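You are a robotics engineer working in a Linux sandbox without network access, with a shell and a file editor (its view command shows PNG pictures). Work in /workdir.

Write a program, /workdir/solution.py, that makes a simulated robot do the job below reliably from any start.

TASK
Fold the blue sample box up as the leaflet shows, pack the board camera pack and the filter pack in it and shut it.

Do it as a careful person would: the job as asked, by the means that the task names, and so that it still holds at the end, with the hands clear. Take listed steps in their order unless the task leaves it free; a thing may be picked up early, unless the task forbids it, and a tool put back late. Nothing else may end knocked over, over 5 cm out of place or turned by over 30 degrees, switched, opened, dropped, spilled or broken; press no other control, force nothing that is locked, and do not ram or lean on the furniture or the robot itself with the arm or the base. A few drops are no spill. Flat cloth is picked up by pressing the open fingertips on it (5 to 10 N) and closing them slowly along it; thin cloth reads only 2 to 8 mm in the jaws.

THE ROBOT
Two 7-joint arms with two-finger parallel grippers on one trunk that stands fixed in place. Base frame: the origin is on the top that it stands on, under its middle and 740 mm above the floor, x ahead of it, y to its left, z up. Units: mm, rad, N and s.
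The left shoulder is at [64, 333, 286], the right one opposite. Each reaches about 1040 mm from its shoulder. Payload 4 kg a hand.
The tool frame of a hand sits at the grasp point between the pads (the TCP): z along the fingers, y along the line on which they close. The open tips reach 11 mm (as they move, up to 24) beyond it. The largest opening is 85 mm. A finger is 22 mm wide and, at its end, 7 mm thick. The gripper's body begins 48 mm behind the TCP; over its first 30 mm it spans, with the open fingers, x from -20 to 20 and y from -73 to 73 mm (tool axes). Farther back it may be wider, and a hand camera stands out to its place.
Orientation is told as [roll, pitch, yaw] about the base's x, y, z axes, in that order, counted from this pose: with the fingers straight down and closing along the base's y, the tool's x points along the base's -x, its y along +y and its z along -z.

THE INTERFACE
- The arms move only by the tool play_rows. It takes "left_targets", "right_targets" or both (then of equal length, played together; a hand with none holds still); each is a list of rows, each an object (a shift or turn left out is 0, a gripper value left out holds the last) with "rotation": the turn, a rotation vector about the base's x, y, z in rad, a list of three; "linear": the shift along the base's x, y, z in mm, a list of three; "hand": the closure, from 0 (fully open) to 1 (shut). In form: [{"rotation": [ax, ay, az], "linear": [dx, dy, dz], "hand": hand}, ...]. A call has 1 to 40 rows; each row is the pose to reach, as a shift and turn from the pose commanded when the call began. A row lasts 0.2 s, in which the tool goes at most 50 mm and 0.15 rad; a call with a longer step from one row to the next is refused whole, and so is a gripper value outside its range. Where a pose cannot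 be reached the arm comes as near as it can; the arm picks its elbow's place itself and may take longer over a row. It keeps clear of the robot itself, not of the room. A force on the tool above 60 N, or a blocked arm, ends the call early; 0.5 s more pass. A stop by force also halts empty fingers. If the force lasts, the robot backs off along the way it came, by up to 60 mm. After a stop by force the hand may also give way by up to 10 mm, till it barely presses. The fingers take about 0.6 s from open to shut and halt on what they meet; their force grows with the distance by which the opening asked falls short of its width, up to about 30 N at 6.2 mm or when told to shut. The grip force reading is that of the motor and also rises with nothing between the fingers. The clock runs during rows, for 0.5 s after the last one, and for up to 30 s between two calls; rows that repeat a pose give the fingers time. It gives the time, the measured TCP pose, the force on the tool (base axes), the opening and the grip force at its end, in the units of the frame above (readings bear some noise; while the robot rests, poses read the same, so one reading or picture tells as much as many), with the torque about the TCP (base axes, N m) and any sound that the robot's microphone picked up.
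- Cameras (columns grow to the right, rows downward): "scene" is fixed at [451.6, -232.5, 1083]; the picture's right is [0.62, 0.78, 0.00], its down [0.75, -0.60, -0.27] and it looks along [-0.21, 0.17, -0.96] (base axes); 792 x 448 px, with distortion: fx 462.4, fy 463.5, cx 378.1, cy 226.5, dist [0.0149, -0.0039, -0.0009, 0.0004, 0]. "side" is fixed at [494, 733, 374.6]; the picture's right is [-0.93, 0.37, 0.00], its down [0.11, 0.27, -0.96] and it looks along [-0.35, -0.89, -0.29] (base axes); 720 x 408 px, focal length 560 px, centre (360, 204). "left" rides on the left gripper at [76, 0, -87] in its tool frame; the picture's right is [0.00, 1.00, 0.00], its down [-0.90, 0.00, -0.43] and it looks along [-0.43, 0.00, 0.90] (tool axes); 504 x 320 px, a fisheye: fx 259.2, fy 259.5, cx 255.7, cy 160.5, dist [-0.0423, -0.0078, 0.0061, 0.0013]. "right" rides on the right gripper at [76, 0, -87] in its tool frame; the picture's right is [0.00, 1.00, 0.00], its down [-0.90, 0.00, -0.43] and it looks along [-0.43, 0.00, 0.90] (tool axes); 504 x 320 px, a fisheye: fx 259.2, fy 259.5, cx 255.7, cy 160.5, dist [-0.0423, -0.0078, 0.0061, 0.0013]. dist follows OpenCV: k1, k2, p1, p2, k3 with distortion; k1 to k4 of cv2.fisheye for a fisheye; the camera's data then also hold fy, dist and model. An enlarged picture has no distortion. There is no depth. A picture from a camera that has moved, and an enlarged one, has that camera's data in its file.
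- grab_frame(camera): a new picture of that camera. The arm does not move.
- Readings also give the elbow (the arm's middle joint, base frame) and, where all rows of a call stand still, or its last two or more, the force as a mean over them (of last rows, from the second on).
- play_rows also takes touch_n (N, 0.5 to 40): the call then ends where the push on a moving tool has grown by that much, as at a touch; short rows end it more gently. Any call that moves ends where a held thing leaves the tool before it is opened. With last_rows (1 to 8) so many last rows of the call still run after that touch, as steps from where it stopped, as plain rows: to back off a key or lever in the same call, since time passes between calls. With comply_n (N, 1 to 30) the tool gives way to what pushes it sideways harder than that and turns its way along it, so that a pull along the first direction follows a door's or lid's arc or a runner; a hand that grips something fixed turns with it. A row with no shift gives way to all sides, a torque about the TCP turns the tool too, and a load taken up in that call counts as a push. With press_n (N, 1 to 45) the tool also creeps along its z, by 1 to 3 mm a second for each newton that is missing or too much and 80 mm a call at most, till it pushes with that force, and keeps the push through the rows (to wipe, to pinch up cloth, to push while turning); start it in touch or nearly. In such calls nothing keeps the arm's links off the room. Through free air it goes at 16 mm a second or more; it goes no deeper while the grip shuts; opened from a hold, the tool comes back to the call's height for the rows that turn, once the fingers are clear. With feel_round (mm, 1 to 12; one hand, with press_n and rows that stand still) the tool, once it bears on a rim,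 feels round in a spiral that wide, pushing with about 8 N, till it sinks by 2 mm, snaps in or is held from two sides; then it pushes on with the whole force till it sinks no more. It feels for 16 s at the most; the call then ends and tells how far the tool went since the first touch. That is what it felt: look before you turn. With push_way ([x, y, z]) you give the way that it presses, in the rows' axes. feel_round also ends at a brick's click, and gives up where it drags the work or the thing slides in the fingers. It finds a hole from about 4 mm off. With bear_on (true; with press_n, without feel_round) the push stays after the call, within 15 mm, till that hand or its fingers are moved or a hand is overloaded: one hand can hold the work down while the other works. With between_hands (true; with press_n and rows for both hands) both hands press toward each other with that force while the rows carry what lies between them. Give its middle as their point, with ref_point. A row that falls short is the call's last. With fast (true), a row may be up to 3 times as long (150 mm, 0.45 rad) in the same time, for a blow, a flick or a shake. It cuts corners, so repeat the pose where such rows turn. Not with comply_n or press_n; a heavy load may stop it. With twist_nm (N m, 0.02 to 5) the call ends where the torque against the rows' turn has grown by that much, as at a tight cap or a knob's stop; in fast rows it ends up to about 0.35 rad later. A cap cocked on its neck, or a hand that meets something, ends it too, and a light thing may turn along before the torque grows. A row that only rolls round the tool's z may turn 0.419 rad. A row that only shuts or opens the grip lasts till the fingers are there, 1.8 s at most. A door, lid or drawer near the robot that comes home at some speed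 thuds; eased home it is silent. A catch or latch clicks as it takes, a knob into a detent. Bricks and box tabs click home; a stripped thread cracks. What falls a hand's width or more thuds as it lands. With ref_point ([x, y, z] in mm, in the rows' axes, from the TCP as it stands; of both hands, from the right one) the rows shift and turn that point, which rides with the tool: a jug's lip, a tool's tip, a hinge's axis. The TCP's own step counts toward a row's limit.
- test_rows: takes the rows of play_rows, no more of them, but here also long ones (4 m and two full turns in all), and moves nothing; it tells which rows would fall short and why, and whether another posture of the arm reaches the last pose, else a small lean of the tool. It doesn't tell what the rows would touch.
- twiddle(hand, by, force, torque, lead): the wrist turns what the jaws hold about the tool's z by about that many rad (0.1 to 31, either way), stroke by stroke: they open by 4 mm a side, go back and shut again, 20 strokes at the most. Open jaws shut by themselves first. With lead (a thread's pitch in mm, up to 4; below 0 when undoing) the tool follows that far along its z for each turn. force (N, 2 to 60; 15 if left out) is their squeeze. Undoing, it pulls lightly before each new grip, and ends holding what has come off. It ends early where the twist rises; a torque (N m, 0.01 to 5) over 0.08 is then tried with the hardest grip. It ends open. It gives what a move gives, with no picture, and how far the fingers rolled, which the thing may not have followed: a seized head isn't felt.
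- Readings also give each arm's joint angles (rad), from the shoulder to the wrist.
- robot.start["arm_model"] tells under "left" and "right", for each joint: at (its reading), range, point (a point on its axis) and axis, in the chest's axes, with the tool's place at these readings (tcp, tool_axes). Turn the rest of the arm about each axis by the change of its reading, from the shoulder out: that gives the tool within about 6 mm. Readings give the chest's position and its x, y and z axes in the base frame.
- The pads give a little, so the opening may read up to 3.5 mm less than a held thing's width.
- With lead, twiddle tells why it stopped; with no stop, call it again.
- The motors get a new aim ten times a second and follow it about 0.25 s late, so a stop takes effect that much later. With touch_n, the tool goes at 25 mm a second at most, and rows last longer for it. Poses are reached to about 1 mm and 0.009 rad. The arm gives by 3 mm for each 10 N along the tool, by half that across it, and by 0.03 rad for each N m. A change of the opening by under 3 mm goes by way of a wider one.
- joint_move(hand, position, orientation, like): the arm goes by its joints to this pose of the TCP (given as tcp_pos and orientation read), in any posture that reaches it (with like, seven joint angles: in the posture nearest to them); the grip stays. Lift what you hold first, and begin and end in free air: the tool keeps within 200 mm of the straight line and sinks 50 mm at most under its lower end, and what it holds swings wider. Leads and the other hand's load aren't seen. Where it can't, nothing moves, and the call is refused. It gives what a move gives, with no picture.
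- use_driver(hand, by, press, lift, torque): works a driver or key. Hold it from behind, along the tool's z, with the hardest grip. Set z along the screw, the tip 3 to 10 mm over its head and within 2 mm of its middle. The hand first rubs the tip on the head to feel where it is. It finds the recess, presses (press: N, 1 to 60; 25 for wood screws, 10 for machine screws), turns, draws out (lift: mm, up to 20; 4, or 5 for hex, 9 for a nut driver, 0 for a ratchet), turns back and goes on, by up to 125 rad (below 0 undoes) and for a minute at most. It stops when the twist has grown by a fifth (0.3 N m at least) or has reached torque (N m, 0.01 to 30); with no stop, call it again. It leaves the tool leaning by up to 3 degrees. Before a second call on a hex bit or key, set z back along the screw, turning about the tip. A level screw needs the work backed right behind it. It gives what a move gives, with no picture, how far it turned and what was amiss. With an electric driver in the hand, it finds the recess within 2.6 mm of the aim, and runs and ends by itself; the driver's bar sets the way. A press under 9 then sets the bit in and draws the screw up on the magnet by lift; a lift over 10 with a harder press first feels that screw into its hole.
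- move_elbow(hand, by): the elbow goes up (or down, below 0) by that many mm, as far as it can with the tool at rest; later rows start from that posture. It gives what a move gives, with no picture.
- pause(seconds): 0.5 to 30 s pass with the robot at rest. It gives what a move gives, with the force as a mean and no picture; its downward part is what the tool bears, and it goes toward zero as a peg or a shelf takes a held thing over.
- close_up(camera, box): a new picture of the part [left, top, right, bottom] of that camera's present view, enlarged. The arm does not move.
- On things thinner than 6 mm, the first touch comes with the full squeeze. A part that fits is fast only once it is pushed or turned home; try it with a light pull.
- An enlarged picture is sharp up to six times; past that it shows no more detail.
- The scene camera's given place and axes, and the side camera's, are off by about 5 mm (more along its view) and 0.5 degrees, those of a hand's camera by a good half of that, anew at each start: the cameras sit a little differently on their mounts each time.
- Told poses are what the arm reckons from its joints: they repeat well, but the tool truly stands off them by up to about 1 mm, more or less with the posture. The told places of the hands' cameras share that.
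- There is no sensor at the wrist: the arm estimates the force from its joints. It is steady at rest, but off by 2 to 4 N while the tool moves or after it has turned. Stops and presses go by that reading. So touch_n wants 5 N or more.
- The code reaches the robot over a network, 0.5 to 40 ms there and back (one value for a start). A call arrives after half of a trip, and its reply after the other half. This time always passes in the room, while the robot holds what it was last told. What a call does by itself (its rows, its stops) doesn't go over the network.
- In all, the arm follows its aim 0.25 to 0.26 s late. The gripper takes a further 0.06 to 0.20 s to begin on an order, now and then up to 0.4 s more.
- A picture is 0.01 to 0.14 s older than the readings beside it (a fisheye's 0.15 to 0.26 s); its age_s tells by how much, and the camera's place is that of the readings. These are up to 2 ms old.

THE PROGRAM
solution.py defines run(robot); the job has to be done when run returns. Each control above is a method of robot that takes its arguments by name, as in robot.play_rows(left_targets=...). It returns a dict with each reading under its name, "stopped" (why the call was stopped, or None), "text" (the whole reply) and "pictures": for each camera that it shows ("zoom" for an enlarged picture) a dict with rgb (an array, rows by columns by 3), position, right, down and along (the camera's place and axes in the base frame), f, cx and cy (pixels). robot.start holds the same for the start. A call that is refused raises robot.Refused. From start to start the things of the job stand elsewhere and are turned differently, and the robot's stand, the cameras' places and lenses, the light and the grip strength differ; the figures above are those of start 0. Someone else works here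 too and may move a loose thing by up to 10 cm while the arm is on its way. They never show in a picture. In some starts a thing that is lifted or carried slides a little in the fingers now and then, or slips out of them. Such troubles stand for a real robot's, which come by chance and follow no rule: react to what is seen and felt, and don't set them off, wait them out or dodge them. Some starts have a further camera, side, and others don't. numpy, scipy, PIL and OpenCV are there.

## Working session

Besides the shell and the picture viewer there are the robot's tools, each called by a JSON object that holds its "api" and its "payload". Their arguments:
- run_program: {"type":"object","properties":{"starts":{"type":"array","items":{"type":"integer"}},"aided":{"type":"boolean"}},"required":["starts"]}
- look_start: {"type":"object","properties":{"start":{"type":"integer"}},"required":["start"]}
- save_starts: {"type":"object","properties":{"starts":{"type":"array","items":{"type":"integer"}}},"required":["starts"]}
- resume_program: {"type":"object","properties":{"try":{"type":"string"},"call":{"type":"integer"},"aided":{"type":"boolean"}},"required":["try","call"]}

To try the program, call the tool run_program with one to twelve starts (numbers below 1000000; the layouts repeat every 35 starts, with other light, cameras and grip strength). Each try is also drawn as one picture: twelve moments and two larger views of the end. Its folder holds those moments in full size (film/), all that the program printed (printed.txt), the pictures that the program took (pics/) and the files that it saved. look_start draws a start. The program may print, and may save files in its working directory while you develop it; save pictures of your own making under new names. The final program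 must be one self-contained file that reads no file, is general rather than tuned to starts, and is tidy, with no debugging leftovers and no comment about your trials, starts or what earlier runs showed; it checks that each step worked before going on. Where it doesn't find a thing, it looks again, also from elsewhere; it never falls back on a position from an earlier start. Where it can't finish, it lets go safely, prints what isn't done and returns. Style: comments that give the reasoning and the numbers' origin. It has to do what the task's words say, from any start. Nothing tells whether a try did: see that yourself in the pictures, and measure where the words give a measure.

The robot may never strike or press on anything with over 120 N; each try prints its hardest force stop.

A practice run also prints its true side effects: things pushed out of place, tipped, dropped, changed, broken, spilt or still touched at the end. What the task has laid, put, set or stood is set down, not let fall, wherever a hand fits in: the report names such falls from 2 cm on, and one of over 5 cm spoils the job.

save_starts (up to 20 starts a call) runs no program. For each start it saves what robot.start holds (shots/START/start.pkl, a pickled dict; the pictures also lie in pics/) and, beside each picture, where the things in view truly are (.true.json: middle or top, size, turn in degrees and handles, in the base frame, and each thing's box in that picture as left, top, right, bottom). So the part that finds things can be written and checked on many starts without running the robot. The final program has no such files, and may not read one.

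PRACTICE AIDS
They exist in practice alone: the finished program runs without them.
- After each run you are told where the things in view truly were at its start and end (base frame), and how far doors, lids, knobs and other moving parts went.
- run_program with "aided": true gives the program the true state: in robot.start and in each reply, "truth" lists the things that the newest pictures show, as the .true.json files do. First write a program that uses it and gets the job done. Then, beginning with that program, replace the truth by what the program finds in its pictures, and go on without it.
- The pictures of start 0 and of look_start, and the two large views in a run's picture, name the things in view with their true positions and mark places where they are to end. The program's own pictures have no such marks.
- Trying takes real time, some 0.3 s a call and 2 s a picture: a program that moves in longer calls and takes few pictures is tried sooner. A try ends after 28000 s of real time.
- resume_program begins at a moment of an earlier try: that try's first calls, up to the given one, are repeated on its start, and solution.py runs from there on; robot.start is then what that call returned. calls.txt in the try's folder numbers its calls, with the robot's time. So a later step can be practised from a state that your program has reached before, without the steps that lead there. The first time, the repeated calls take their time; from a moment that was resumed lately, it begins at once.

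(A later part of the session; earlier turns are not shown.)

```bash
cd /workdir/dev; sed -n 1,300p src/5_fold.py
```

```text
    # ---- step 2 of the leaflet: front and back wall

    def wall_push(self, crease, flat, angles, axes, length=WALL, overlap=15):
        way = [behind(crease, flat, angle, length, overlap, axes) for angle in angles]
        return [self.on_box(vec(*tips[:2], max(tips[2], 1)), axes) for tips in way]

    def lift_front_edge(self):
        """No finger gets under flat card, but a pad that bears on its edge lifts it by friction."""
        # Tilted by 3.5, the inner finger clears the card while the outer one is on the table.
        arms, axes = self.arms, rot(X, 3.5) @ tool(0)
        pad = rot(X, 3.5) @ vec(0, OPEN / 2, 0)     # from the outer pad to the jaws' middle
        outside = self.on_box(vec(45, -122, 8) + pad, axes, OPEN)
        arms.move("left", shifted(outside, 70 * Z), outside)
        arms.touch("left", -14 * Z, "the table")
        if not arms.shift("left", self.box.axes @ (12 * Y), touch_n=6, speed=10):
            return                      # the edge stands off the table already
        # The edge is 7 away.  The pad gives 0.55 for each N and needs 10 N or more to hold it.
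        early = max(0, 6 - self.box.local(arms.here("left")[0])[1] + self.box.local(outside[0])[1])
        arms.shift("left", self.box.axes @ ((early + 6 + 2 * self.retries) * Y))
        edge = self.box.local(arms.here("left")[0]) + tip_length(OPEN) * axes[:, 2] - pad
        crease = vec(45, 0, 0) + FRONT_CREASE
        arms.move("left", *[self.on_box(crease + rot(X, -angle) @ (edge - crease) + pad, axes, OPEN)
                            for angle in (11, 22, 33, 45)], speed=150)
        arms.shift("left", self.box.axes @ vec(0, -30, 0))

    def raise_front(self):
        """The right hand holds the floor down; the left ends up holding the front wall."""
        arms, axes, crease = self.arms, tool(0), vec(62, 0, 0) + FRONT_CREASE
        self.hover("left")
        holder = tool(180, -12, -10)
        self.pin("right", (-32, 28, 5), holder, 42, self.on_box(vec(-50, 15, 90), holder))
        self.measure("left")
        self.folds["front"] = 10
        self.lift_front_edge()
        arms.move("left", self.on_box(vec(62, -128, 50), axes), self.on_box(vec(62, -128, 1), axes))
        arms.move("left", *self.wall_push(crease, -Y, range(5, 131, 9), axes), speed=90)
        arms.wait(3)
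        top = crease + vec(0, -4, 85)
        arms.move("left", *self.wall_push(crease, -Y, range(120, 59, -15), axes),
                  self.on_box(top - 36 * Y, axes), self.on_box(top, axes, 60))
        arms.move("left", (*self.on_box(crease + 35 * Z, axes)[:2], 60))
        self.grasp_wall("left", Y)
        self.folds["front"] = 88

    def swung(self, angle, radius=2 * HALF_DEPTH):
        """The left hand on the front wall, with the floor swung up about the back crease."""
        crease = BACK_CREASE + 62 * X + rot(X, -angle) @ (-radius * Y)
        lean = rot(X, -min(angle, 20))  # more would bring the wrist to the mast
        return self.on_box(crease + lean @ (35 * Z), lean @ tool(0))

    def crease_back(self):
        """Crease the back wall by swinging the floor up while the lid's side is held down."""
        arms, axes = self.arms, tool(180, 0, 8)
        self.hold(1, Place(262, 0, 90), self.raise_front)
        self.folds["back"] = 10
        # Held by the back wall at first, so that the lid's own crease stays whole and stiff.
        self.pin("right", (-70, 105, 3), axes, 15, self.on_box(vec(-70, 105, 70), axes))
        arms.move("left", *[self.swung(angle) for angle in range(5, 86, 5)], speed=80)
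        arms.move("left", *[self.swung(angle) for angle in range(80, 49, -5)], speed=120)
        axes = tool(180)
        arms.shift("right", 30 * Z)
        arms.move("right", self.on_box(vec(-110, 110, 90), axes))
        # Past upright there is no room there, and the hand holds the lid's wing instead.
        self.box = Place(300, 25, 90)
        arms.move_both({"left": [self.swung(50)], "right": [self.on_box(vec(-105, 150, 70), axes)]},
                       speed=80)
        self.pin("right", (-100, 178, 3), axes, 15, self.on_box(vec(-100, 178, 50), axes))
        arms.move("left", *[self.swung(angle, 107.5) for angle in range(56, 123, 6)], speed=80)
        arms.wait(5)
        arms.move("left", *[self.swung(angle) for angle in range(116, 73, -6)], speed=120)
        arms.move("right", self.on_box(vec(-108, 182, 60), axes),
                  *[self.on_box(tips, tool(195, 0, -12)) for tips in ((-125, 165, 140), (-235, -20, 150))])
        # As the floor comes down the lid rises, and its end, 220 from the crease, has to
        # pass in front of the mast's foot (60 from its axis, 117 high).
        way = []
        for angle in (74, *range(70, -1, -5)):
            self.box = Place(np.interp(angle, (0, 10, 20, 30, 40), (250, 285, 312, 330, 342)), 0, 90)
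            way.append(self.swung(angle))
        arms.move("left", *way, speed=100)
        self.carry("left", WALL_PLACE)
        self.folds["back"] = 60
        self.check_folds("right", 35, "the back wall", "back")

    def stand_front_wall(self):
        """The swing has opened the front crease.  A tilt of the hand sets it to over 50 again."""
        arms, crease = self.arms, vec(62, 0, 0) + FRONT_CREASE

        def push(angles):
            """The wrist keeps back from a leaflet at first, and from the mast at the end."""
            return [self.wall_push(FRONT_CREASE + 30 * X, -Y, [angle],
                                   tool(0, 0, np.interp(angle, (50, 120), (8, -6))))[0]
                    for angle in angles]

        held = arms.here("left")
        arms.move("left", *[turned(held, self.box.world(crease), rot(self.box.axes @ X, -angle))
                            for angle in (8, 16, 24)])
        arms.wait(4)
        self.let_go("left", OPEN, 50)
        start = push([36])[0]
        arms.move("left", shifted(start, 70 * Z), shifted(start, 60 * Z), start)
        arms.move("left", *push(range(50, 131, 10)), speed=120)
        arms.move("left", *push(range(134, 159, 4)), speed=40)
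        arms.wait(6)
        way = push(range(140, 69, -10))
        arms.move("left", *way, shifted(way[-1], 70 * Z), speed=120)
        self.folds["front"] = 87

    def stand_back_wall(self):
        """Push the lid over by its wing, then follow it down to the wall and press that."""
        arms, passing = self.arms, tool(-22, -10)

        def push(angles, x=97, length=154, overlap=20):
            """Close to the robot the hand is turned, or the last joint would meet its stop."""
            return [self.wall_push(BACK_CREASE + x * X, Y, [angle],
                                   tool(np.interp(angle, (80, 110), (-22, 0)), 0, 8), length, overlap)[0]
                    for angle in angles]

        arms.move("left", self.on_box(vec(125, -40, 150), passing), self.on_box(vec(125, 165, 150), passing),
                  shifted(push([46])[0], self.box.axes @ vec(12, 4, 20)))
        arms.move("left", *push(range(46, 119, 6)), *push([122], 55, 150), *push([125], 30, WALL + 4, 15),
                  speed=100)
        arms.move("left", *push(range(130, 159, 4), 30, WALL + 4, 15), speed=40)
        arms.wait(6)
        arms.move("left", *push([140, 125], 30, WALL + 4, 15), *push([122], 55, 150),
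                  *push([110, 95, 78]), speed=120)
        arms.move("left", self.on_box(vec(130, 100, 160), passing), self.on_box(vec(140, -40, 170), passing))
        self.folds["back"] = 86

    def stand_walls(self):
        """The right hand holds its side flap down while the left folds both walls to 150."""
        axes = side_tool(-1, 0, 10, -22)
        self.hold(1, WALL_PLACE, self.raise_front)
        self.pin("right", (-195, 0, 5), axes, 30, self.on_box(vec(-195, 0, 90), axes))
        self.stand_front_wall()
        self.stand_back_wall()
        # The side flaps have bent the ears back a little.
        self.folds.update({(ear, side): -10 for ear in EARS.values() for side in HAND})
        self.check_folds("left", 72, "the front or back wall", "front", "back")

    # ---- step 3: the ears

    def grasp_front(self, side):
        """Leaning outward, the hand leaves the middle and the other side free."""
        hand = HAND[side]
        grip = (*self.on_box(vec(side * 46, -HALF_DEPTH, 35), side_tool(side, 0, 20))[:2], 45)
        self.arms.move(hand, backed(grip, 80), backed(grip, 42))
        self.arms.reach_in(hand, grip, "the front wall")
        self.grasp_wall(hand, Y)

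    def fold_ear(self, side, end):
        """end is 1 for the back wall's ear and -1 for the front wall's."""
        arms, hand = self.arms, HAND[side]

        def push(angle, shift=(0, 0, 0)):
            radius, z, *leaning = interpolate(EAR_PUSH[end], angle)
            axes = side_tool(side, *leaning)
            along = vec(side * cos(angle), -end * sin(angle), 0)
            normal = vec(side * sin(angle), end * cos(angle), 0)
            # A finger that leans over the ear meets its top edge, not its face.
            over = max(0, normal @ axes[:, 2]) / -axes[2, 2] * (np.interp(radius, (36, 48), (56, 46)) - z)
            tips = vec(side * EAR_CREASE, end * HALF_DEPTH, z) + radius * along
            return self.on_box(tips + (finger_offset(normal, axes) + over) * normal + shift, axes)

        if end > 0:
            arms.move(hand, push(-16, (side * 60, -60, 90)), push(-16, (side * 30, 12, 0)),
                      push(-16, (0, 12, 0)))
        else:
            arms.move(hand, push(-16, (0, -8, 70)), push(-16, (0, -8, 0)))
        arms.move(hand, *[push(angle) for angle in np.linspace(-16, 150, 17)], speed=80)
        arms.wait(6)
        way = [push(angle) for angle in np.linspace(135, 70, 6)]
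        arms.move(hand, *way, backed(way[-1], 80), speed=120)
        self.folds[EARS[end], side] = 88

    def nudge_back_wall(self, side):
        """Folding the ears leaves the back wall leaning back; a push on the wing rights it."""
        def straddle(y, x=115, z=131):
            return self.on_box(vec(side * x, y, z), side_tool(side, 0), OPEN)

        hand = HAND[side]
        self.arms.move(hand, straddle(-40, 130, 170), straddle(70, 125, 165), straddle(70))
        # The back finger, 42 behind the middle, takes the lid to 99.
        self.arms.move(hand, straddle(-8), speed=80)
        self.arms.wait(1)
        self.arms.move(hand, straddle(40), straddle(40, 125, 170), straddle(-40, 130, 180), speed=120)

    def fold_ears(self, side):
        view = self.hold(-side, WORK_PLACE, lambda: self.grasp_front(-side))
        for end, ear in EARS.items():
            if not self.retries or self.fold_seen(view, (ear, side)) < 68:
                self.fold_ear(side, end)
        self.nudge_back_wall(side)
        self.check_folds(HAND[side], 68, "an ear", *[(ear, side) for ear in EARS.values()])

    # ---- steps 4 and 5: the side walls

    def crease_side(self, hand, side):
        """Tip the box onto its side flap, which afterwards stands off the table."""
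        held, pivot = self.arms.here(hand), self.box.world(side * HALF_LENGTH * X)
        way = [turned(held, pivot, rot(self.box.axes @ Y, side * angle)) for angle in range(0, 46, 5)]
        self.arms.move(hand, *way[1:], speed=100)
        self.arms.wait(4)
        self.arms.move(hand, *way[-2::-1], speed=100)
        self.folds["outer", side] = 20

    def inner_finger(self, side, x, z, opening=50):
        """Jaws that stand across a side wall, with the back of the inner finger at x."""
        tips = vec(side * (x + 7 + opening / 2), -4, z)
        return self.on_box(tips, side_tool(side, -90, 0, -14), opening)

    def bend_side(self, side):
        """The inner finger raises the flap and bends it over the ears."""
        arms, hand, finger = self.arms, HAND[side], partial(self.inner_finger, side)
        arms.move(hand, finger(235, 130), finger(235, 10))
        # The flap is 131 long; the finger meets its end 15 above its tip.
        arms.move(hand, *[finger(89.5 + 131 * cos(angle), max(8, 131 * sin(angle) - 15))
                          for angle in range(10, 91, 10)], speed=120)
        # The rim is too narrow to be bent by itself, so it has to turn square while the inner
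        # wall's crease is still whole: a push close to the two creases favours the outer one.
        radii = (52, 52, 50, 44, 36, 30, 28, 28, 28)
        arms.move(hand, *[finger(88 - radius * sin(angle) + HALF_CARD * cos(angle),
                                 63 + radius * cos(angle) + HALF_CARD * sin(angle))
                          for angle, radius in zip(range(10, 91, 10), radii)], speed=60)
        arms.move(hand, finger(60, 56.5), speed=15)
        arms.wait(2)

    def catch_side(self, side):
        """A flap that has sprung back stands half open: the outer finger raises it."""
        def outer_finger(x, z, lean, opening=OPEN):
            tips = vec(side * x, -4, z) + rot(Y, side * lean) @ (-side * opening / 2 * X)
            return self.on_box(tips, side_tool(side, -90, lean, -14), opening)

        arms, hand = self.arms, HAND[side]
        arms.move(hand, *[outer_finger(144, z, 15) for z in (150, 110, 28)])
        arms.move(hand, *[outer_finger(91 + 60 * cos(angle), 52 * sin(angle), 5 + angle / 4.5)
                          for angle in (45, 60, 75, 90)],
                  *[outer_finger(90, 52, 25, opening) for opening in (75, 65, 55)], speed=80)

    def roll_side(self, side):
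        """Down over the inner wall's free edge, and the jaws narrow till both walls lie together."""
        arms, hand, finger = self.arms, HAND[side], partial(self.inner_finger, side)

        def pinch(z):
            """The two walls and the ear between them are 9.5 thick; asking for 7 gives about 8 N."""
            return *finger(72.5, z, 11)[:2], 7

        arms.move(hand, finger(34, 54), finger(34, 33), speed=60)
        # The tabs scrape over the floor on their last way, so the pads rise again as they shut.
        arms.move(hand, *[finger(84 - opening, z, opening) for opening, z in (
            (43, 27), (36, 20), (29, 13), (22, 14), (16, 15.5))], speed=30)
        for z in (17, 19, 21, 23):
            arms.move(hand, *[pinch(z)] * 4)
            if arms.opening(hand) < 11.5:
                break
        # Only now do the tabs stand over their slots, and the pads can draw them down.
        arms.move(hand, pinch(z - 8), speed=15)
        arms.set_jaws(hand, 24)

    def seat_side(self, side, depth):
        """A press on the rim, with 3 N for each mm of depth, sends the two tabs into their slots."""
        arms, hand, axes = self.arms, HAND[side], side_tool(side, -90, 0, -14)

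        def over_rim(height, opening=0):
            """The leaning fingertips' lower corner is 11 from their middle."""
            return *self.on_box(vec(side * 83, 0, RIM + height + 11 * sin(14)), axes)[:2], opening

        arms.move(hand, over_rim(14, None), over_rim(14, None))
        arms.move(hand, over_rim(8))
        arms.move(hand, over_rim(-depth), over_rim(-depth), speed=15)
        arms.move(hand, over_rim(25))

    def grasp_side(self, side, y=-8, lean=14):
        hand = HAND[side]
        grip = (*self.on_box(vec(side * 84.75, y, 33), side_tool(side, -90, 0, -lean))[:2], 30)
        self.arms.move(hand, backed(grip, 60), backed(grip, 42))
        self.arms.reach_in(hand, grip, "a side wall")
        self.grasp_wall(hand, X)

    def fold_side(self, side):
        """The other hand holds the front wall or, once that is made, its own side wall."""
        hand, clicks = HAND[side], self.clicks_before.setdefault(side, self.arms.clicks)
        self.hold(-side, WORK_PLACE, lambda: self.grasp_front(-1) if side > 0 else self.grasp_side(1))
        self.rest(hand)
        if ("inner", side) in self.folds:
            self.catch_side(side)
        else:
            self.crease_side(HAND[-side], side)
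            self.bend_side(side)
        self.folds.update({("outer", side): 45, ("rim", side): 40, ("inner", side): 57})
        self.roll_side(side)
        for depth in (5, 8, 11):
            self.seat_side(side, depth)
            if self.arms.clicks >= clicks + 2:
                break
        # Two clicks at once may sound as one, so after a second go one will do.
        if self.arms.clicks < clicks + (1 if self.retries else 2):
            raise Trouble("the tabs of a side wall did not click home")
        self.folds.update({(name, side): 90 for name in ("outer", "rim", "inner")}, front=90)

    # ---- packing
```

```bash
cd /workdir/dev; sed -n 301,560p src/5_fold.py
```

```text
    # The jaws close along the box, and their links, 61 to either side, must stay inside its
    # rims at 80.  So the first pack is laid in at 12 and pushed on to 42, where the lid's wing
    # still passes it.  A tilt of 12 takes the second out to -32, a finger's room from the first.

    def is_packed(self, pack, views):
        x, y = self.box.middle[:2]
        return (self.spot(pack, views, 2 * HALF_CARD, (x - 70, x + 70), (y - 90, y + 90))
                and all(abs(self.box.local(pack.place.middle)[:2]) < (62, 32)))

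    def lay_in(self, hand, pack, quarter, x, tilt):
        """Carry the held pack low to the box, over its side wall and down onto its floor."""
        arms = self.arms
        yaw = self.box.yaw - 90 - 90 * quarter
        beside = Place(*self.beside_box(pack), yaw)
        goal = Place(*self.box.world(vec(x, 5, 0))[:2], yaw)
        way = self.carrying_way(hand, pack, beside, quarter, 20)
        down = turned((*self.pack_grip(pack, goal, quarter, 20, HALF_CARD)[:2], None),
                      self.box.world(vec(x + pack.WIDTH / 2, 0, HALF_CARD)), rot(self.box.axes @ Y, tilt))
        way += [(*self.pack_grip(pack, beside, quarter, 20, RIM + 12)[:2], None),
                shifted(down, (RIM + 10) * Z)]
        arms.move(hand, *way, speed=150)
        # A pack that has slid in the fingers stands sooner; higher up it has met a wall.
        if arms.move(hand, down, touch_n=10) and arms.here(hand)[0][2] - down[0][2] > 22:
            arms.move(hand, *way[:-4:-1])
            raise Trouble(f"the {pack.name} met the box")
        arms.set_jaws(hand, arms.opening(hand) + 6)
        arms.move(hand, backed(arms.here(hand), 110))

    def beside_box(self, pack):
        return self.box.world(vec(np.sign(self.box.local(pack.place.middle)[0]) * 190, 5, 0))[:2]

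    def pack_in(self, pack, x, tilt):
        for hand in list(self.arms.holds):
            self.let_go(hand)
        views = self.measure(*SHOULDER)
        if self.is_packed(pack, views):
            return
        self.seek(pack, views)
        for _ in range(3):
            plan = self.plan_pick(pack, [self.beside_box(pack)], [(0, 20), (2, 20)])
            if plan:
                break
            self.put_aside(pack)
        else:
            raise Trouble(f"no hand can bring the {pack.name} to the box")
        hand, quarter = plan[:2]
        self.pick(hand, pack, quarter, 20)
        self.lay_in(hand, pack, quarter, x, tilt)
        if not self.is_packed(pack, self.measure(*SHOULDER)):
            raise Trouble(f"the {pack.name} is not in the box")

    def make_room(self):
        """Push the first pack toward the left hand's side wall with the shut fingers."""
        arms, pack, axes = self.arms, self.packs[0], tool(-90, 0, -20)

        def finger(x, z):
            return self.on_box(vec(x, np.clip(y, -10, 10), z), axes)

        if self.retries and not self.is_packed(pack, self.measure(*SHOULDER)):
            self.pack_in(pack, 12, 0)
        x, y = self.box.local(pack.place.middle)[:2]
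        turn = pack.place.yaw - self.box.yaw
        half = (pack.length * abs(cos(turn)) + pack.WIDTH * abs(sin(turn))) / 2
        # At the height of the pack's top, a finger is 12 thick.
        start, end = max(x - half - 17, -32), 66 - 2 * half - 12
        self.rest("right")
        arms.move("left", backed(finger(start, 11), 110), backed(finger(start, 11), 25))
        arms.reach_in("left", finger(start, 11), "the " + pack.name)
        arms.move("left", finger(end, 11), finger(end, 11), finger(end - 5, 11), speed=40)
        arms.move("left", backed(arms.here("left"), 110))
        packed = self.is_packed(pack, self.measure(*SHOULDER))
        if not packed or self.box.local(pack.place.middle)[0] + half < 60:
            raise Trouble(f"the {pack.name} did not slide aside")

    # ---- step 6: wings and tuck

    def fold_wing(self, side):
        """A whole crease is stiffer than the lid's hold, so the jaws break it; a push does the rest."""
        arms, hand = self.arms, HAND[side]

        def grip(angle, up=0, opening=None):
            turn = rot(Z, -side * angle)
            tips = vec(side * WING_CREASE, 56, 118 + up) + turn @ (side * 38 * X)
            return *self.on_box(tips, turn @ side_tool(side, 0))[:2], opening

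        def push(angle, shift=(0, 0, 0)):
            radius, z, *leaning = interpolate(WING_PUSH, angle)
            axes = side_tool(side, *leaning)
            # The back wall has 4 degrees of play either way, and the push takes it up.
            lid = rot(X, np.interp(angle, (70, 110), (1, -7)))
            along = lid @ vec(side * cos(angle), -sin(angle), 0)
            normal = lid @ vec(side * sin(angle), cos(angle), 0)
            tips = BACK_CREASE + side * WING_CREASE * X + lid @ ((WALL + z) * Z) + radius * along
            return self.on_box(tips + finger_offset(normal, axes) * normal + shift, axes)

        view = self.hold(-side, Place(265, -side * 40, 90), lambda: self.grasp_side(-side, -25, 18))
        if not self.retries or self.fold_seen(view, ("wing", side)) < 20:
            arms.move(hand, grip(0, 120, 45), grip(0))
            arms.grasp(hand, 1.5, 6, "a wing")
            arms.move(hand, *[grip(angle) for angle in (*range(10, 101, 10), 100, 100, 100, 100)])
            arms.move(hand, *[grip(angle) for angle in range(90, 49, -10)])
            self.let_go(hand, distance=60)
        arms.move(hand, push(20, (side * 15, 0, 60)), push(20))
        arms.move(hand, *[push(angle) for angle in np.linspace(30, 158, 14)], speed=70)
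        arms.wait(6)
        way = [push(angle) for angle in np.linspace(143, 70, 6)]
        arms.move(hand, *way, backed(way[-1], 60), speed=120)
        self.folds["wing", side] = 92
        self.check_folds(hand, 78, "a wing", ("wing", side))

    def crease_tuck(self):
        """The jaws break the tuck's crease; tilting farther would take the wrist too far out."""
        arms = self.arms

        def grip(angle, reach=24, opening=None):
            turn = rot(X, angle - 4)
            tips = tuck_crease(94, 86) - 50 * X + turn @ (reach * Z)
            return *self.on_box(tips, turn @ tool(180))[:2], opening

        self.hold(1, Place(250, 40, 90), lambda: self.grasp_side(1, -25, 18))
        arms.move("right", self.on_box(vec(-170, 0, 260), tool(180), 60), grip(0, 85), grip(0))
        arms.grasp("right", 1.5, 6, "the tuck")
        arms.move("right", *[grip(angle) for angle in range(8, 65, 8)])
        arms.wait(4)
        arms.move("right", *[grip(angle) for angle in (56, 48, 40)])
        self.let_go("right", distance=65)
        self.folds["tuck"] = 36
        self.carry("left", Place(265, 40, 90))

    # ---- step 7: shutting the lid

    def press_rim(self, side):
        """Two fingertips on the rim's outer half hold the box and leave the wing room to enter."""
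        hand, axes = HAND[side], side_tool(side, 0, 21)
        seat = self.on_box(vec(side * 93, -18, RIM + 8), axes, 44)
        self.arms.move(hand, self.on_box(vec(side * 135, -60, 130), side_tool(side, -45, 10, -10), 44),
                       shifted(seat, self.box.axes @ vec(side * 30, 0, 50)), seat)
        self.arms.touch(hand, -18 * Z, "the rim")
        self.arms.press(hand, 17, self.box.axes @ vec(-side * .19, 0, -1))

    def steer_tuck(self):
        """The open jaws sit astride the corner of lid and tuck and steer the tuck in."""
        arms, x, upright, jaws = self.arms, -35 * X, tool(180), 39

        def on_tuck(tuck):
            """Short of square it is the outer edge of the finger's end, 7 thick, that bears."""
            edge = 7 * (tuck < 90)
            pad = tuck_crease(89) + rot(X, tuck) @ vec(0, HALF_CARD, 41 + edge) + edge * Y
            return self.on_box(pad + x + jaws / 2 * Y, upright, jaws)

        def on_corner(rise, tuck, lean, opening=jaws, depth=None):
            tips, axes = astride(rise, tuck, lean, opening, depth)
            return self.on_box(tips + x, axes, opening)

        if "lid" not in self.folds:
            # The front finger folds the tuck down while the lid is still upright and stiff.  It
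            # must not slide toward the tuck's end, or its friction would pull the lid along.
            start = shifted(on_tuck(35), self.box.axes @ (42 * Y))
            arms.move("right", shifted(on_tuck(35), 55 * Z), shifted(start, 40 * Z), start)
            arms.move("right", *[on_tuck(tuck) for tuck in np.linspace(35, 118, 10)], speed=50)
            arms.wait(3)
            self.folds.update(lid=45, tuck=60)
            states = np.linspace((86, 118, 0), (42, 118, 16), 10)
        else:
            # The lid has sprung half open again: the back finger takes it, then the jaws narrow.
            way = [on_corner(rise, 55, lean, OPEN, depth)
                   for rise, lean, depth in np.linspace((80, 0, 20), (44, -10, 9), 5)]
            arms.move("right", shifted(way[0], 75 * Z), way[0])
            arms.move("right", *way[1:], *[on_corner(44, 55, -10, opening, 9)
                                           for opening in np.linspace(80, jaws, 9)], speed=50)
            states = np.linspace((44, 62, -9), (42, 118, 16), 8)
        # Folded by 118, the tuck's end passes inside the front wall.
        states = np.vstack([states, np.linspace((38, 118, 20), (23, 112, 30), 4)])
        arms.move("right", *[on_corner(*state) for state in states], speed=40)

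    def press_lid(self):
        """The back finger takes the lid home.  Returns the height at which it came to rest."""
        arms = self.arms

        def on_lid(rise, lean=0):
            tips = tuck_crease(rise, 90) + rot(X, -rise) @ vec(-35, 28, HALF_CARD)
            return self.on_box(tips + rot(X, lean) @ (-22 * Y), rot(X, lean) @ tool(180), 44)

        arms.move("right", on_lid(22, 15), on_lid(20), speed=40)
        arms.move("right", *[on_lid(rise) for rise in (14, 8, 3, -3)], touch_n=14)
        arms.wait(5)
        height = arms.pose("right")[0][2] - tip_length(44)
        arms.shift("right", 60 * Z)
        return height

    def shut_lid(self):
        if "left" in self.arms.holds:
            self.let_go("left", distance=60)
        else:
            self.measure(*SHOULDER)
        self.press_rim(1)
        self.measure("right")
        self.steer_tuck()
        if self.press_lid() > RIM + 1:
            raise Trouble("the lid met something on its way down")
        self.let_go("left")
        self.folds.update(lid=89, tuck=89)
        views = self.measure(*SHOULDER)
        self.folds["lid"] = min(lid_angle(views, self.box), 89)
        if self.folds["lid"] < 85:
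            raise Trouble("the lid did not stay shut")
        self.rest(*SHOULDER)

    # ---- the whole job

    def raise_flat_front(self):
        self.square_up()
        self.raise_front()

    def steps(self):
        """What is to be done, in the leaflet's order: (words, method, arguments)."""
        camera_pack, filter_pack = self.packs
        return [("finding the blank and the packs", self.survey, ()),
                ("making room for the folding", self.clear_table, ()),
                ("raising the front wall", self.raise_flat_front, ()),
                ("creasing the back wall", self.crease_back, ()),
                ("standing both walls up", self.stand_walls, ()),
                ("folding in the first two ears", self.fold_ears, (-1,)),
                ("folding in the other two ears", self.fold_ears, (1,)),
                ("rolling in the first side wall", self.fold_side, (1,)),
                ("rolling in the other side wall", self.fold_side, (-1,)),
                ("packing the board camera pack", self.pack_in, (camera_pack, 12, 0)),
                ("sliding it aside", self.make_room, ()),
                ("packing the filter pack", self.pack_in, (filter_pack, -32, 12)),
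                ("folding the lid's first wing", self.fold_wing, (1,)),
                ("folding its other wing", self.fold_wing, (-1,)),
                ("creasing its tuck", self.crease_tuck, ()),
                ("shutting the lid", self.shut_lid, ())]

    def see_through(self, method, arguments):
        """Every step can begin anew from free hands and a fresh look.  Returns whether it worked."""
        for self.retries in range(5):
            try:
                method(*arguments)
                return True
            except (Trouble, self.robot.Refused) as trouble:
                print("Setback:", trouble)
                self.back_off()
        return False


def run(robot):
    job = Job(robot)
    steps = job.steps()
    for number, (_, method, arguments) in enumerate(steps):
        if not job.see_through(method, arguments):
            print("Not done:", "; ".join(words for words, _, _ in steps[number:]))
            return
    print("The box is folded, packed and shut.")
```

```bash
cd /workdir/dev; cat src/2_see.py; cat t.sh s.sh b.sh xb.sh x_head.py dbg.py
```

```text
# -------------------------------------------------------------------- seeing

def sample(image, pixels):
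    """The image's values at these pixels; NaN outside of it."""
    flat = np.float32(pixels).reshape(-1, 2)
    padded = np.zeros((-(-len(flat) // 1024) * 1024, 2), np.float32)
    padded[:len(flat)] = flat
    values = cv2.remap(image, padded.reshape(-1, 1024, 2), None, cv2.INTER_LINEAR,
                       borderValue=(np.nan,) * 4)
    values = values.reshape(-1, *image.shape[2:])[:len(flat)]
    return values.reshape(pixels.shape[:-1] + image.shape[2:])


class View:
    """One picture.  mount is the camera's error on its mount: shift, then turn (rad)."""

    def __init__(self, camera, picture, mount):
        self.camera, self.data, self.mount = camera, picture, mount
        self.position = np.array(picture["position"], float)
        self.axes = np.array([picture[k] for k in ("right", "down", "along")], float).T
        # Table, floor and arms are grey, so the picture's median gives the colour cast.
        rgb = np.float32(picture["rgb"])
        lit = rgb[rgb.sum(2) > 150]
        cast = np.median(lit / lit.mean(1, keepdims=True), 0) if len(lit) else np.ones(3)
        self.rgb = rgb / np.float32(cast)
        soft = cv2.GaussianBlur(self.rgb, (0, 0), .7)
        self.bright = soft.mean(2)
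        self.blue = soft[..., 2] - soft[..., 0]
        # (blue - red) / brightness is about 1 on the card, lit or shaded, and 0 on grey.
        self.card = np.clip((self.blue / (self.bright + 10) - .2) / .4, 0, 1)

    def project(self, points, mount=None):
        mount = self.mount if mount is None else mount
        axes = self.axes @ Rotation.from_rotvec(mount[3:]).as_matrix()
        x, y, z = np.moveaxis((points - self.position - self.axes @ mount[:3]) @ axes, -1, 0)
        k = self.data.get("dist")
        if self.data.get("model") == "fisheye":
            r = np.hypot(x, y) + 1e-9
            t = np.minimum(np.arctan2(r, z), 1.4)
            scale = t * np.polyval([*k[::-1], 1], t * t) / r
            x, y = x * scale, y * scale
        else:
            x, y = (np.clip(v / np.maximum(z, 1), -2, 2) for v in (x, y))
            if k is not None:
                r2 = x * x + y * y
                scale = 1 + r2 * (k[0] + r2 * (k[1] + r2 * k[4]))
                x, y = (x * scale + 2 * k[2] * x * y + k[3] * (r2 + 2 * x * x),
                        y * scale + 2 * k[3] * x * y + k[2] * (r2 + 2 * y * y))
        f = self.data["f"]
        return np.stack([f * x + self.data["cx"], self.data.get("fy", f) * y + self.data["cy"]], -1)


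def silhouette(view, place, folds):
    """Points, outward normals and tangents (box frame) where steady card meets the table."""
    eye = place.local(view.position)
    cover = np.zeros((1200, 1600), np.uint8)
    margin = 300                        # so that card outside of the picture is covered too
    edges = []
    for name, panel in PANELS.items():
        turn, shift = panel_frame(name, folds)
        face = panel.points @ turn.T + shift
        face += turn[:, 2] * HALF_CARD * np.sign((eye - face[0]) @ turn[:, 2])
        cv2.fillPoly(cover, [np.int32(np.round(view.project(place.world(face)) + margin))], 1)
        if is_steady(name, folds) and abs(unit(eye - face.mean(0)) @ turn[:, 2]) > .2:
            edges.append([face, panel.normals @ turn.T, np.cross(panel.normals, Z) @ turn.T])
    edges = np.concatenate(edges, 1)
    pixels, ways, scale = edge_in_picture(view, place, *edges)
    reach = np.maximum(scale[:, None] * vec(4, 8), vec(2.5, 4))
    beyond = pixels[:, None] + ways[:, None] * reach[..., None] + margin
    free = sample(np.float32(cover), beyond).sum(1) < .1
    return edges[:, free]


def edge_in_picture(view, place, points, normals, tangents):
    """Pixels of edge points, their normals in the picture, and pixels for each mm."""
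    pixels = view.project(place.world(points))
    out, along = (view.project(place.world(points + way)) - pixels for way in (normals, tangents))
    out -= along * ((out * along).sum(1) / ((along * along).sum(1) + 1e-9))[:, None]
    scale = np.linalg.norm(out, axis=1) + 1e-9
    return pixels, out / scale[:, None], scale


def search_box(views, folds, guess, span, turn_span):
    """Coarse search: the place at which the silhouette has card inside and none outside."""
    step = 10 if span > 60 else 5
    shifts = np.arange(-span, span + 1, step)
    grid = np.stack(np.meshgrid(shifts, shifts, [0]), -1).reshape(-1, 1, 3)
    outlines = []
    for view in views:
        points, normals, _ = silhouette(view, guess, folds)
        every = max(1, len(points) // 90)
        outlines.append((points[::every], normals[::every]))
    best = (-np.inf, guess)
    for turn in np.arange(-turn_span, turn_span + .1, step / 2):
        place = Place(*guess.middle[:2], guess.yaw + turn)
        score = np.zeros(len(grid))
        for view, (points, normals) in zip(views, outlines):
            inside, outside = (
                sample(view.card, view.project(place.world(points + way * normals) + grid))
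                for way in (-step, step))
            score += np.nansum(inside - outside, 1)
        k = score.argmax()
        if score[k] > best[0]:
            best = (score[k], Place(*(place.middle + grid[k, 0])[:2], place.yaw))
    return best[1]


def find_edges(view, place, folds, reach):
    """Where, within reach of each silhouette point, the picture steps from card to table."""
    points, normals, tangents = silhouette(view, place, folds)
    pixels, ways, scale = edge_in_picture(view, place, points, normals, tangents)
    steps = np.arange(-24, 24.1, .5)
    lines = pixels[:, None] + ways[:, None] * steps[:, None]
    blue, card, bright = (sample(image, lines) for image in (view.blue, view.card, view.bright))
    found = []
    for k in range(len(points)):
        drop = np.nan_to_num(blue[k, :-4] - blue[k, 4:])
        drop[abs(steps[2:-2]) > np.clip(reach * scale[k], 1.5, 19)] = 0
        i = drop.argmax() + 2
        if not 7 <= i < len(steps) - 7:
            continue
        # The black fingers hide card too: beyond a true edge lies something lighter.
        if card[k, i - 6] > .6 and card[k, i + 6] < .35 and bright[k, i + 6] > .7 * bright[k, i - 6]:
            profile = blue[k, i - 6:i + 7]
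            share = (profile - profile[-1]) / (profile[0] - profile[-1] + 1e-6)
            found.append((k, steps[i - 6] + .5 * (np.clip(share, 0, 1).sum() - .5)))
    keep = np.array([k for k, _ in found], int)
    seen = pixels[keep] + ways[keep] * np.array([offset for _, offset in found])[:, None]
    return points[keep], normals[keep], seen, ways[keep]


def fit_box(views, folds, place, known, calibrate=False):
    """Refine the box's place on its edges.  Returns it, how well they fix it, and the mounts.

    known is None or (place, normal) of a wall that is held: the jaws fix the box's
    turn and its place along that normal, which counts as 20 edge points each.
    With calibrate, the cameras' mounts are fitted too, held by their stated
    tolerances (3 mm and 0.3 degrees on a hand, 5 mm and 0.5 degrees when fixed).
    """
    cameras = sorted({view.camera for view in views}) if calibrate else []
    spread = np.concatenate([vec(3, 3, 3, .005, .005, .005) * (1.7 if name == "scene" else 1)
                             for name in cameras] + [[]])
    values = np.concatenate([place.numbers(), np.zeros(len(spread))])

    def mounts(values):
        return dict(zip(cameras, (values[3:] * spread).reshape(-1, 6)))

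    def off_the_jaws(values):
        if known is None:
            return []
        return 20 ** .5 * vec(known[0].local(vec(*values[:2], 0)) @ known[1],
                              100 * np.radians(wrap(values[2] - known[0].yaw)))

    def misses(values, edges):
        place, fitted = Place(*values[:3]), mounts(values)
        return np.concatenate([
            ((view.project(place.world(points), fitted.get(view.camera)) - seen) * ways).sum(1)
            for view, (points, _, seen, ways) in zip(views, edges)])

    for reach, tolerance in ((12, 2), (6, 1), (3, .6)):
        edges = [find_edges(view, Place(*values[:3]), folds, reach) for view in views]
        if sum(len(edge[0]) for edge in edges) < 12:
            return place, 0, {}
        start = values[:3].copy()
        for _ in range(3):              # points that miss by more than the tolerance lose weight
            weights = 1 / np.hypot(1, misses(values, edges) / tolerance)
            values = least_squares(
                lambda v: np.r_[weights * misses(v, edges), off_the_jaws(v), v[3:], (v[:3] - start) / 30],
                values, method="lm").x
        for view in views:
            view.mount = mounts(values).get(view.camera, view.mount)
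    # Firmness: the number of edge points that hold the place in its least held direction.
    points, normals = (np.vstack([edge[k] for edge in edges]) for k in (0, 1))
    rows = np.c_[normals[:, :2], np.cross(points, normals)[:, 2] / 100][abs(misses(values, edges)) < 1.2]
    held = rows.T @ rows + (0 if known is None else 20 * np.diag([*abs(known[1][:2]), 1]))
    return Place(*values[:3]), np.linalg.eigvalsh(held)[0], mounts(values)


def fold_angle(view, place, folds, name):
    """The angle at which the cut edges of a panel, and of those that hang on it, show best.

    A cut edge shows its brown flutes, so it stands out against blue card as well.
    """
    contrast = cv2.morphologyEx(view.card, cv2.MORPH_GRADIENT, np.ones((3, 3)))
    contrast = cv2.GaussianBlur(contrast, (0, 0), 1)
    edges = {each: cut_edge(each) for each in PANELS if hangs_on(each, name)}

    def score(angle):
        frames = {each: panel_frame(each, {**folds, name: angle}) for each in edges}
        points = np.vstack([edges[each] @ turn.T + shift for each, (turn, shift) in frames.items()])
        return np.nansum(sample(contrast, view.project(place.world(points))))

    return max(range(-20, 121, 4), key=score)


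def lid_angle(views, place):
    """The lid's fold: only at its true angle do two views agree on where its white print lies."""
    x, y = np.meshgrid(np.arange(-70., 70), np.arange(125., 212))
    outside = np.c_[x.ravel(), y.ravel(), np.zeros(x.size)]

    def agreement(angle):
        turn, shift = panel_frame("lid", {"back": 90, "lid": angle})
        points = place.world(outside @ turn.T + shift)
        seen = [np.nan_to_num(sample(view.bright, view.project(points))) for view in views[:2]]
        return np.corrcoef(*seen)[0, 1]

    return max(range(20, 101), key=agreement)


def print_match(view, pack, z, poses):
    """Correlation of the pack's print with the picture, for rows of (x, y, yaw)."""
    c, s = cos(poses[:, 2:]), sin(poses[:, 2:])
    x, y = pack.points.T
    points = np.stack([poses[:, :1] + c * x - s * y, poses[:, 1:2] + s * x + c * y,
                       np.full((len(poses), len(x)), float(z))], -1)
    seen = sample(view.rgb, view.project(points))
    yellow = seen[..., 0].mean(1) > 1.35 * seen[..., 2].mean(1)
    seen, model = seen - seen.mean(1, keepdims=True), pack.colours - pack.colours.mean(0)
    match = (seen * model).sum((1, 2)) / np.sqrt(((seen ** 2).sum((1, 2)) + 1) * (model ** 2).sum())
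    return np.where(yellow == pack.yellow, np.nan_to_num(match), 0)


def find_pack(view, pack, z, xs, ys):
    """The pack with its top at height z within these ranges, and how well its print matches."""
    step = 1.5
    x, y = np.meshgrid(np.arange(*xs, step), np.arange(*ys, step))
    plane = sample(view.bright, view.project(np.stack([x, y, np.full(x.shape, float(z))], -1)))
    plane = np.nan_to_num(plane)
    # Every dark spot of about the dot's size is tried in all turns.
    spot = cv2.GaussianBlur(plane, (0, 0), 7) - cv2.GaussianBlur(plane, (0, 0), 2.5)
    peaks = np.flatnonzero((spot == cv2.dilate(spot, np.ones((7, 7)))) & (spot > 4) & (plane > 0))
    peaks = peaks[np.argsort(-spot.flat[peaks])[:150]]
    if not len(peaks):
        return None, 0
    poses = np.array([(x.flat[k], y.flat[k], yaw) for k in peaks for yaw in range(0, 360, 15)])
    best = (None, 0)
    for k in np.argsort(-print_match(view, pack, z, poses))[:3]:
        fit = minimize(lambda pose: -print_match(view, pack, z, pose[None])[0], poses[k],
                       method="Nelder-Mead",
                       options={"initial_simplex": poses[k] + np.r_[[[0, 0, 0]], np.diag([2, 2, 6])],
                                "xatol": .1, "fatol": 1e-4})
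        if -fit.fun > best[1]:
            best = (Place(*fit.x), -fit.fun)
    return best

#!/bin/bash
# t.sh from to [run] : trace lines
d=$(ls -d /workdir/runs/${3}* | sort -V | tail -1)
awk -v a=$1 -v b=$2 '$1>=a && $1<=b' $d/trace.txt | sed -E 's/play_rows //; s/_run_code:88\///; s/:[0-9]+//g; s/ t=[0-9]+//' | cut -c1-${W:-200}
#!/bin/bash
# s.sh run : setbacks of a batch
for d in $(ls -d /workdir/runs/${1}* | sort -V); do echo "## $(basename $d)"; grep -E "Setback|  at \[|\] at \[|FAILED|GAVE|While|press_lid|steered|out of reach" $d/printed.txt | sed -E "s/ (F=90|F=89|[lr][fb]e=(90|89)|[lr]o=(90|89))//g; s/left hand out of reach, approached as far as the arm can: /L-oor /; s/right hand out of reach, approached as far as the arm can: /R-oor /; s/'//g" | cut -c1-${W:-210} | head -${N:-8}; done
#!/bin/bash
# b.sh [STOP] [run stage] : dev build ; b.sh final : plain build
cd /workdir/dev
if [ "$1" = final ]; then cat src/*.py > /workdir/solution.py; exit; fi
R=None; [ -n "$2" ] && R="('$2','$3')"
( cat src/*.py dbg.py; [ -f extra.py ] && cat extra.py; echo "STOP='$1';RESUME=$R" ) > /workdir/solution.py; python3 -m py_compile /workdir/solution.py
#!/bin/bash
cd /workdir/dev; ( cat src/*.py dbg.py x_head.py $1; echo "STOP='';RESUME=None" ) > /workdir/solution.py; python3 -m py_compile /workdir/solution.py

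def boot(robot,runname,stage):
    p=Proxy(robot);job=Job(p)
    S=pickle.load(open(f'/workdir/runs/{runname}/st_{stage}.pkl','rb'))
    job.box=Place(*S['box']);job.folds=S['folds'];job.mounts=S['mounts'];job.leaflet_ahead=S['la']
    for k,q in zip(job.packs,S['packs']): k.place=None if q is None else Place(*q)
    job.arms.holds=S['holds'];job.__dict__.update(S.get('more',{}))
    def say(t):
        T=p.truth();print(f'[{p.n}] {t:10s}',p.state(True).split('box')[0],'box',fm(T['blue sample box']['centre'],1) if 'blue sample box' in T else '',' '.join(f"{v}={T[k]['now']:.1f}" for k,v in SHN.items() if k in T and v in('B','ro','rt','ri','lo','lt','li','rbe','rfe')))
    return p,job,say


# ======================= development hooks =======================
import pickle,traceback,glob
np.set_printoptions(precision=1,suppress=True,linewidth=200)
SHN={'front wall':'F','back wall':'B','right front ear':'rfe','left front ear':'lfe','right back ear':'rbe','left back ear':'lbe','right outer wall':'ro','right wall top':'rt','right inner wall':'ri','left outer wall':'lo','left wall top':'lt','left inner wall':'li','lid':'L','right lid wing':'rw','left lid wing':'lw','tuck flap':'T'}
def fm(v,n=0): return '('+' '.join(f'{x:.{n}f}' for x in v)+')'
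class Proxy:
    def __init__(s,r): s._r=r;s.n=0;s.start=r.start;s.Refused=r.Refused;s.last=r.start;s.fmax=0;s.log=open('trace.txt','w');s.jl=open('joints.txt','w');s.where=''
    def __getattr__(s,k):
        def f(**kw):
            o=getattr(s._r,k)(**kw);s.n+=1;s.last={**s.last,**o}
            ex=[l for l in o['text'].split('\n') if any(w in l for w in('out of reach','stopped','heard')) and 'as much as was asked' not in l and k!='move_elbow']
            if ex: print(f'   [{s.n}] >>',' | '.join(ex)[:230])
            st=[x.name+':'+str(x.lineno) for x in traceback.extract_stack()[:-1] if x.name not in('f','g','play','move','move_both','run','<module>','<listcomp>')][-3:]
            s.log.write(f"{s.n} {k} {'/'.join(st)} {s.state(True)}\n");s.log.flush()
            s.jl.write(f"{s.n} {st[-1].split(':')[0] if st else ''}/{st[0].split(':')[0] if st else ''} "+' '.join(h[0].upper()+fm(np.degrees(s.last[h+'_joint angles']))+'e'+fm(s.last[h+'_elbow']) for h in('left','right'))+'\n');s.jl.flush()
            return o
        return f
    def truth(s): return {t['name'].replace('blue sample box ',''):t for t in s.last.get('truth',[])}
    def state(s,hands=False):
        T=s.truth();b=T.get('blue sample box');o=s.last;t=f"t={o['time_s']:.0f} "
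        if hands:
            for h in('left','right'): t+=f"{h[0].upper()}{fm(o[h+'_tcp_pos'])} F{fm(o[h+'_ft_force'])} o{o[h+'_opening']:.0f} "
        if b: t+=f"box{fm(b['centre'])}{b['yaw']:.0f},{b['tilt']:.0f} "
        if 'leaflet' in T and hands: t+=f"leaf{T['leaflet']['centre'][0]:.0f} "
        return t+' '.join(f"{v}={T[k]['now']:.0f}" for k,v in SHN.items() if k in T and abs(T[k]['now'])>=1)
def hook(name,after):
    old=getattr(Job,name)
    def g(self,*a,**k):
        r=old(self,*a,**k);after(self,r,*a,**k);return r
    setattr(Job,name,g)
_fit=fit_box;FIRM=[0]
def fit_box(*a,**k):
    r=_fit(*a,**k);FIRM[0]=r[1];return r
def _loc(j,r,views,calibrate=False):
    p=j.robot;b=p.truth().get('blue sample box');e=fm(j.box.numbers()-vec(*b['centre'][:2],b['yaw']),1) if b else ''
    pickle.dump((p.n,[(v.camera,v.mount) for v in views],j.box.numbers(),j.folds,b),open(f'loc{p.n:03d}.pkl','wb'))
    print(f'  [{p.n}] locate {r} {fm(j.box.numbers(),1)} err{e} f{FIRM[0]:.0f}')
hook('locate',_loc)
def _spot(j,r,pack,*a):
    t=j.robot.truth().get(pack.name)
    print(f'  [{j.robot.n}] spot {pack.name[:6]} {r}',fm(pack.place.numbers()) if r else '',(fm(t['centre']),t['yaw']) if t else '')
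hook('spot',_spot)
hook('press_lid',lambda j,r:print(f'  press_lid {r:.1f}',j.robot.state()))
hook('steer_tuck',lambda j,r:print(f'  steered',j.robot.state()))
hook('fold_seen',lambda j,r,v,name:print(f'  seen {name} {r}'))
hook('is_packed',lambda j,r,k,v:print(f'  packed {r}',fm(j.box.local(k.place.middle)[:2],1),round(wrap(k.place.yaw-j.box.yaw))) if r else 0)
_bo=Job.back_off
def _back(j):
    import sys
    print(f'  [{j.robot.n}] at',[x.name+':'+str(x.lineno) for x in traceback.extract_tb(sys.exc_info()[2])][1:],j.robot.state(True));_bo(j)
Job.back_off=_back
def run(robot):
    p=Proxy(robot);job=Job(p);steps=job.steps();names=[s[1].__name__+''.join(str(a) for a in s[2][:2] if isinstance(a,int)) for s in steps];i0=0;t0=time.time()
    if RESUME:
        d=glob.glob(f'/workdir/runs/{RESUME[0]}*')[0];i0=names.index(RESUME[1])
        S=pickle.load(open(glob.glob(d+f'/**/st_{RESUME[1]}.pkl',recursive=True)[0],'rb'))
        p.n=S['n'];job.box=S['box'] is not None and Place(*S['box']);job.folds=S['folds'];job.mounts=S['mounts'];job.leaflet_ahead=S['la']
        for k,q in zip(job.packs,S['packs']): k.place=None if q is None else Place(*q)
        job.arms.aim,job.arms.holds,job.arms.pressing=S['aim'],S['holds'],S['pressing'];job.__dict__.update(S.get('more',{}))
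    for nm,st in list(zip(names,steps))[i0:]:
        pickle.dump(dict(n=p.n,box=job.box.numbers() if job.box else None,folds=job.folds,mounts=job.mounts,la=job.leaflet_ahead,packs=[k.place.numbers() if k.place else None for k in job.packs],aim=job.arms.aim,holds=job.arms.holds,pressing=job.arms.pressing,more=dict(walls_held=job.walls_held,table=job.table)),open(f'st_{nm}.pkl','wb'))
        if nm==STOP: break
        print(f'[{p.n}] == {nm} real{time.time()-t0:.0f} {p.state()}')
        try:
            if not job.see_through(*st[1:]): print('GAVE UP');break
        except Exception as e:
            print('FAILED',repr(e),[x.name+':'+str(x.lineno) for x in traceback.extract_tb(e.__traceback__)]);break
    job.look('scene');print(f'[{p.n}] END real{time.time()-t0:.0f}',p.state(True));print(' '*3000)
```

```bash
cd /workdir/dev; W=220 ./t.sh 48 80 053_start13; ls ../runs/053_start13 ../runs/053_start13/pics | head -80
```

```text
48 drag/leave_table/ease L(210 6 20) F(-0 4 -3) o70 R(360 -421 245) F(6 -1 2) o85 box(211 -11 2)91,0 
49 square_up/drag/leave_table L(219 4 201) F(0 1 -4) o70 R(360 -421 245) F(7 -1 2) o85 box(211 -11 2)91,0 
50 measure/hover/wait_at L(320 150 246) F(-2 -3 -1) o85 R(320 -151 245) F(7 -2 2) o85 box(211 -11 2)91,0 
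51 grab_frame square_up/measure/look L(320 150 246) F(-2 -3 -1) o85 R(320 -151 245) F(7 -2 2) o85 box(211 -11 2)91,0 
52 grab_frame square_up/measure/look L(320 150 246) F(-2 -3 -1) o85 R(320 -151 245) F(7 -2 2) o85 box(211 -11 2)91,0 
53 raise_flat_front/square_up/calibrate L(280 170 210) F(1 -1 0) o85 R(280 -171 210) F(5 -2 1) o85 box(211 -11 2)91,0 
54 grab_frame square_up/calibrate/look L(280 170 210) F(1 -1 0) o85 R(280 -171 210) F(5 -2 1) o85 box(211 -11 2)91,0 
55 grab_frame square_up/calibrate/look L(280 170 210) F(1 -1 0) o85 R(280 -171 210) F(5 -2 1) o85 box(211 -11 2)91,0 
56 raise_flat_front/square_up/calibrate L(280 110 181) F(0 -1 -1) o85 R(280 -111 180) F(6 -2 1) o85 box(211 -11 2)91,0 
57 grab_frame square_up/calibrate/look L(280 110 181) F(0 -1 -1) o85 R(280 -111 180) F(6 -2 1) o85 box(211 -11 2)91,0 
58 grab_frame square_up/calibrate/look L(280 110 181) F(0 -1 -1) o85 R(280 -111 180) F(6 -2 1) o85 box(211 -11 2)91,0 
59 raise_front/hover/wait_at L(319 150 245) F(-2 -2 -1) o85 R(280 -111 180) F(6 -2 1) o85 box(211 -11 2)91,0 
60 raise_flat_front/raise_front/pin L(319 150 245) F(-2 -3 1) o85 R(188 -51 36) F(4 -2 3) o0 box(211 -11 2)91,0 
61 pin/touch/shift L(319 150 245) F(-2 -3 0) o85 R(188 -51 29) F(0 1 1) o0 box(211 -11 2)91,0 
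62 raise_front/pin/press L(319 150 245) F(-2 -3 0) o85 R(188 -51 28) F(0 -3 40) o0 box(211 -11 2)91,0 
63 grab_frame raise_front/measure/look L(319 150 245) F(-2 -3 0) o85 R(188 -51 28) F(0 -3 40) o0 box(211 -11 2)91,0 
64 raise_flat_front/raise_front/lift_front_edge L(290 34 22) F(-1 1 -0) o85 R(188 -51 28) F(1 -4 40) o0 box(211 -11 2)91,0 
65 lift_front_edge/touch/shift L(290 34 11) F(1 -2 1) o85 R(188 -51 28) F(1 -4 40) o0 box(211 -11 2)91,0 
66 raise_front/lift_front_edge/shift L(288 35 11) F(1 -0 0) o85 R(188 -51 28) F(1 -4 42) o0 box(211 -11 2)91,0 
67 raise_front/lift_front_edge/shift L(288 35 11) F(18 3 -3) o86 R(188 -51 28) F(1 -4 42) o0 box(211 -11 2)91,0 
68 raise_flat_front/raise_front/lift_front_edge L(265 34 51) F(1 1 -1) o85 R(188 -51 28) F(1 -4 42) o0 box(211 -11 2)91,0 
69 raise_front/lift_front_edge/shift L(295 35 52) F(-1 2 -2) o85 R(188 -51 28) F(1 -4 42) o0 box(211 -11 2)91,0 
70 see_through/raise_flat_front/raise_front L(338 52 24) F(-2 0 0) o0 R(188 -51 28) F(0 -4 42) o0 box(211 -11 2)91,0 
71 see_through/raise_flat_front/raise_front L(248 51 65) F(1 0 -2) o0 R(188 -51 28) F(0 -4 42) o0 box(211 -11 2)91,0 
72 pause raise_flat_front/raise_front/wait L(248 51 65) F(2 -0 -2) o0 R(188 -51 28) F(0 -4 42) o0 box(211 -11 2)91,0 
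73 see_through/raise_flat_front/raise_front L(267 51 105) F(1 -0 -1) o60 R(188 -51 28) F(0 -4 42) o0 box(211 -11 2)91,0 
74 see_through/raise_flat_front/raise_front L(264 51 60) F(-2 -1 -0) o60 R(188 -51 28) F(0 -4 42) o0 box(211 -11 2)91,0 
75 grasp_wall/grasp/set_jaws L(264 51 60) F(-2 -0 -1) o0 R(188 -50 28) F(0 -4 42) o0 box(211 -11 2)91,0 
76 withdraw/let_go/set_jaws L(264 51 60) F(-2 -0 -1) o25 R(188 -50 28) F(0 -4 42) o0 box(211 -11 2)91,0 
77 back_off/withdraw/let_go L(264 51 151) F(0 -0 -2) o25 R(188 -50 28) F(0 -4 42) o0 box(211 -11 2)91,0 
78 _back/back_off/withdraw L(263 50 250) F(-0 0 -3) o25 R(188 -50 28) F(0 -4 42) o0 box(211 -11 2)91,0 
79 withdraw/rest/wait_at L(360 420 244) F(0 -3 1) o85 R(188 -50 28) F(-0 -4 41) o0 box(211 -11 2)91,0 
80 move_elbow rest/wait_at/raise_elbow L(360 419 244) F(0 -3 1) o85 R(188 -50 28) F(-0 -4 41) o0 box(211 -11 2)91,0 
../runs/053_start13:
calls.txt
film
film.png
joints.txt
loc010.pkl
loc030.pkl
loc041.pkl
loc052.pkl
loc058.pkl
loc063.pkl
loc088.pkl
loc094.pkl
loc101.pkl
loc126.pkl
loc132.pkl
loc137.pkl
loc162.pkl
loc168.pkl
loc173.pkl
loc198.pkl
loc204.pkl
loc211.pkl
pics
printed.txt
solution.py
st_clear_table.pkl
st_raise_flat_front.pkl
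st_survey.pkl
trace.txt

../runs/053_start13/pics:
000_left.json
000_left.png
000_right.json
000_right.png
000_scene.json
000_scene.png
000_side.json
000_side.png
007_scene.json
007_scene.png
008_left.json
008_left.png
009_right.json
009_right.png
011_left.json
011_left.png
012_right.json
012_right.png
017_left.json
017_left.png
031_scene.json
031_scene.png
032_left.json
032_left.png
033_right.json
033_right.png
036_left.json
036_left.png
037_right.json
037_right.png
050_left.json
050_left.png
051_right.json
051_right.png
064_left.json
064_left.png
065_right.json
065_right.png
067_left.json
067_left.png
068_right.json
068_right.png
071_left.json
071_left.png
072_right.json
072_right.png
078_left.json
078_left.png
```

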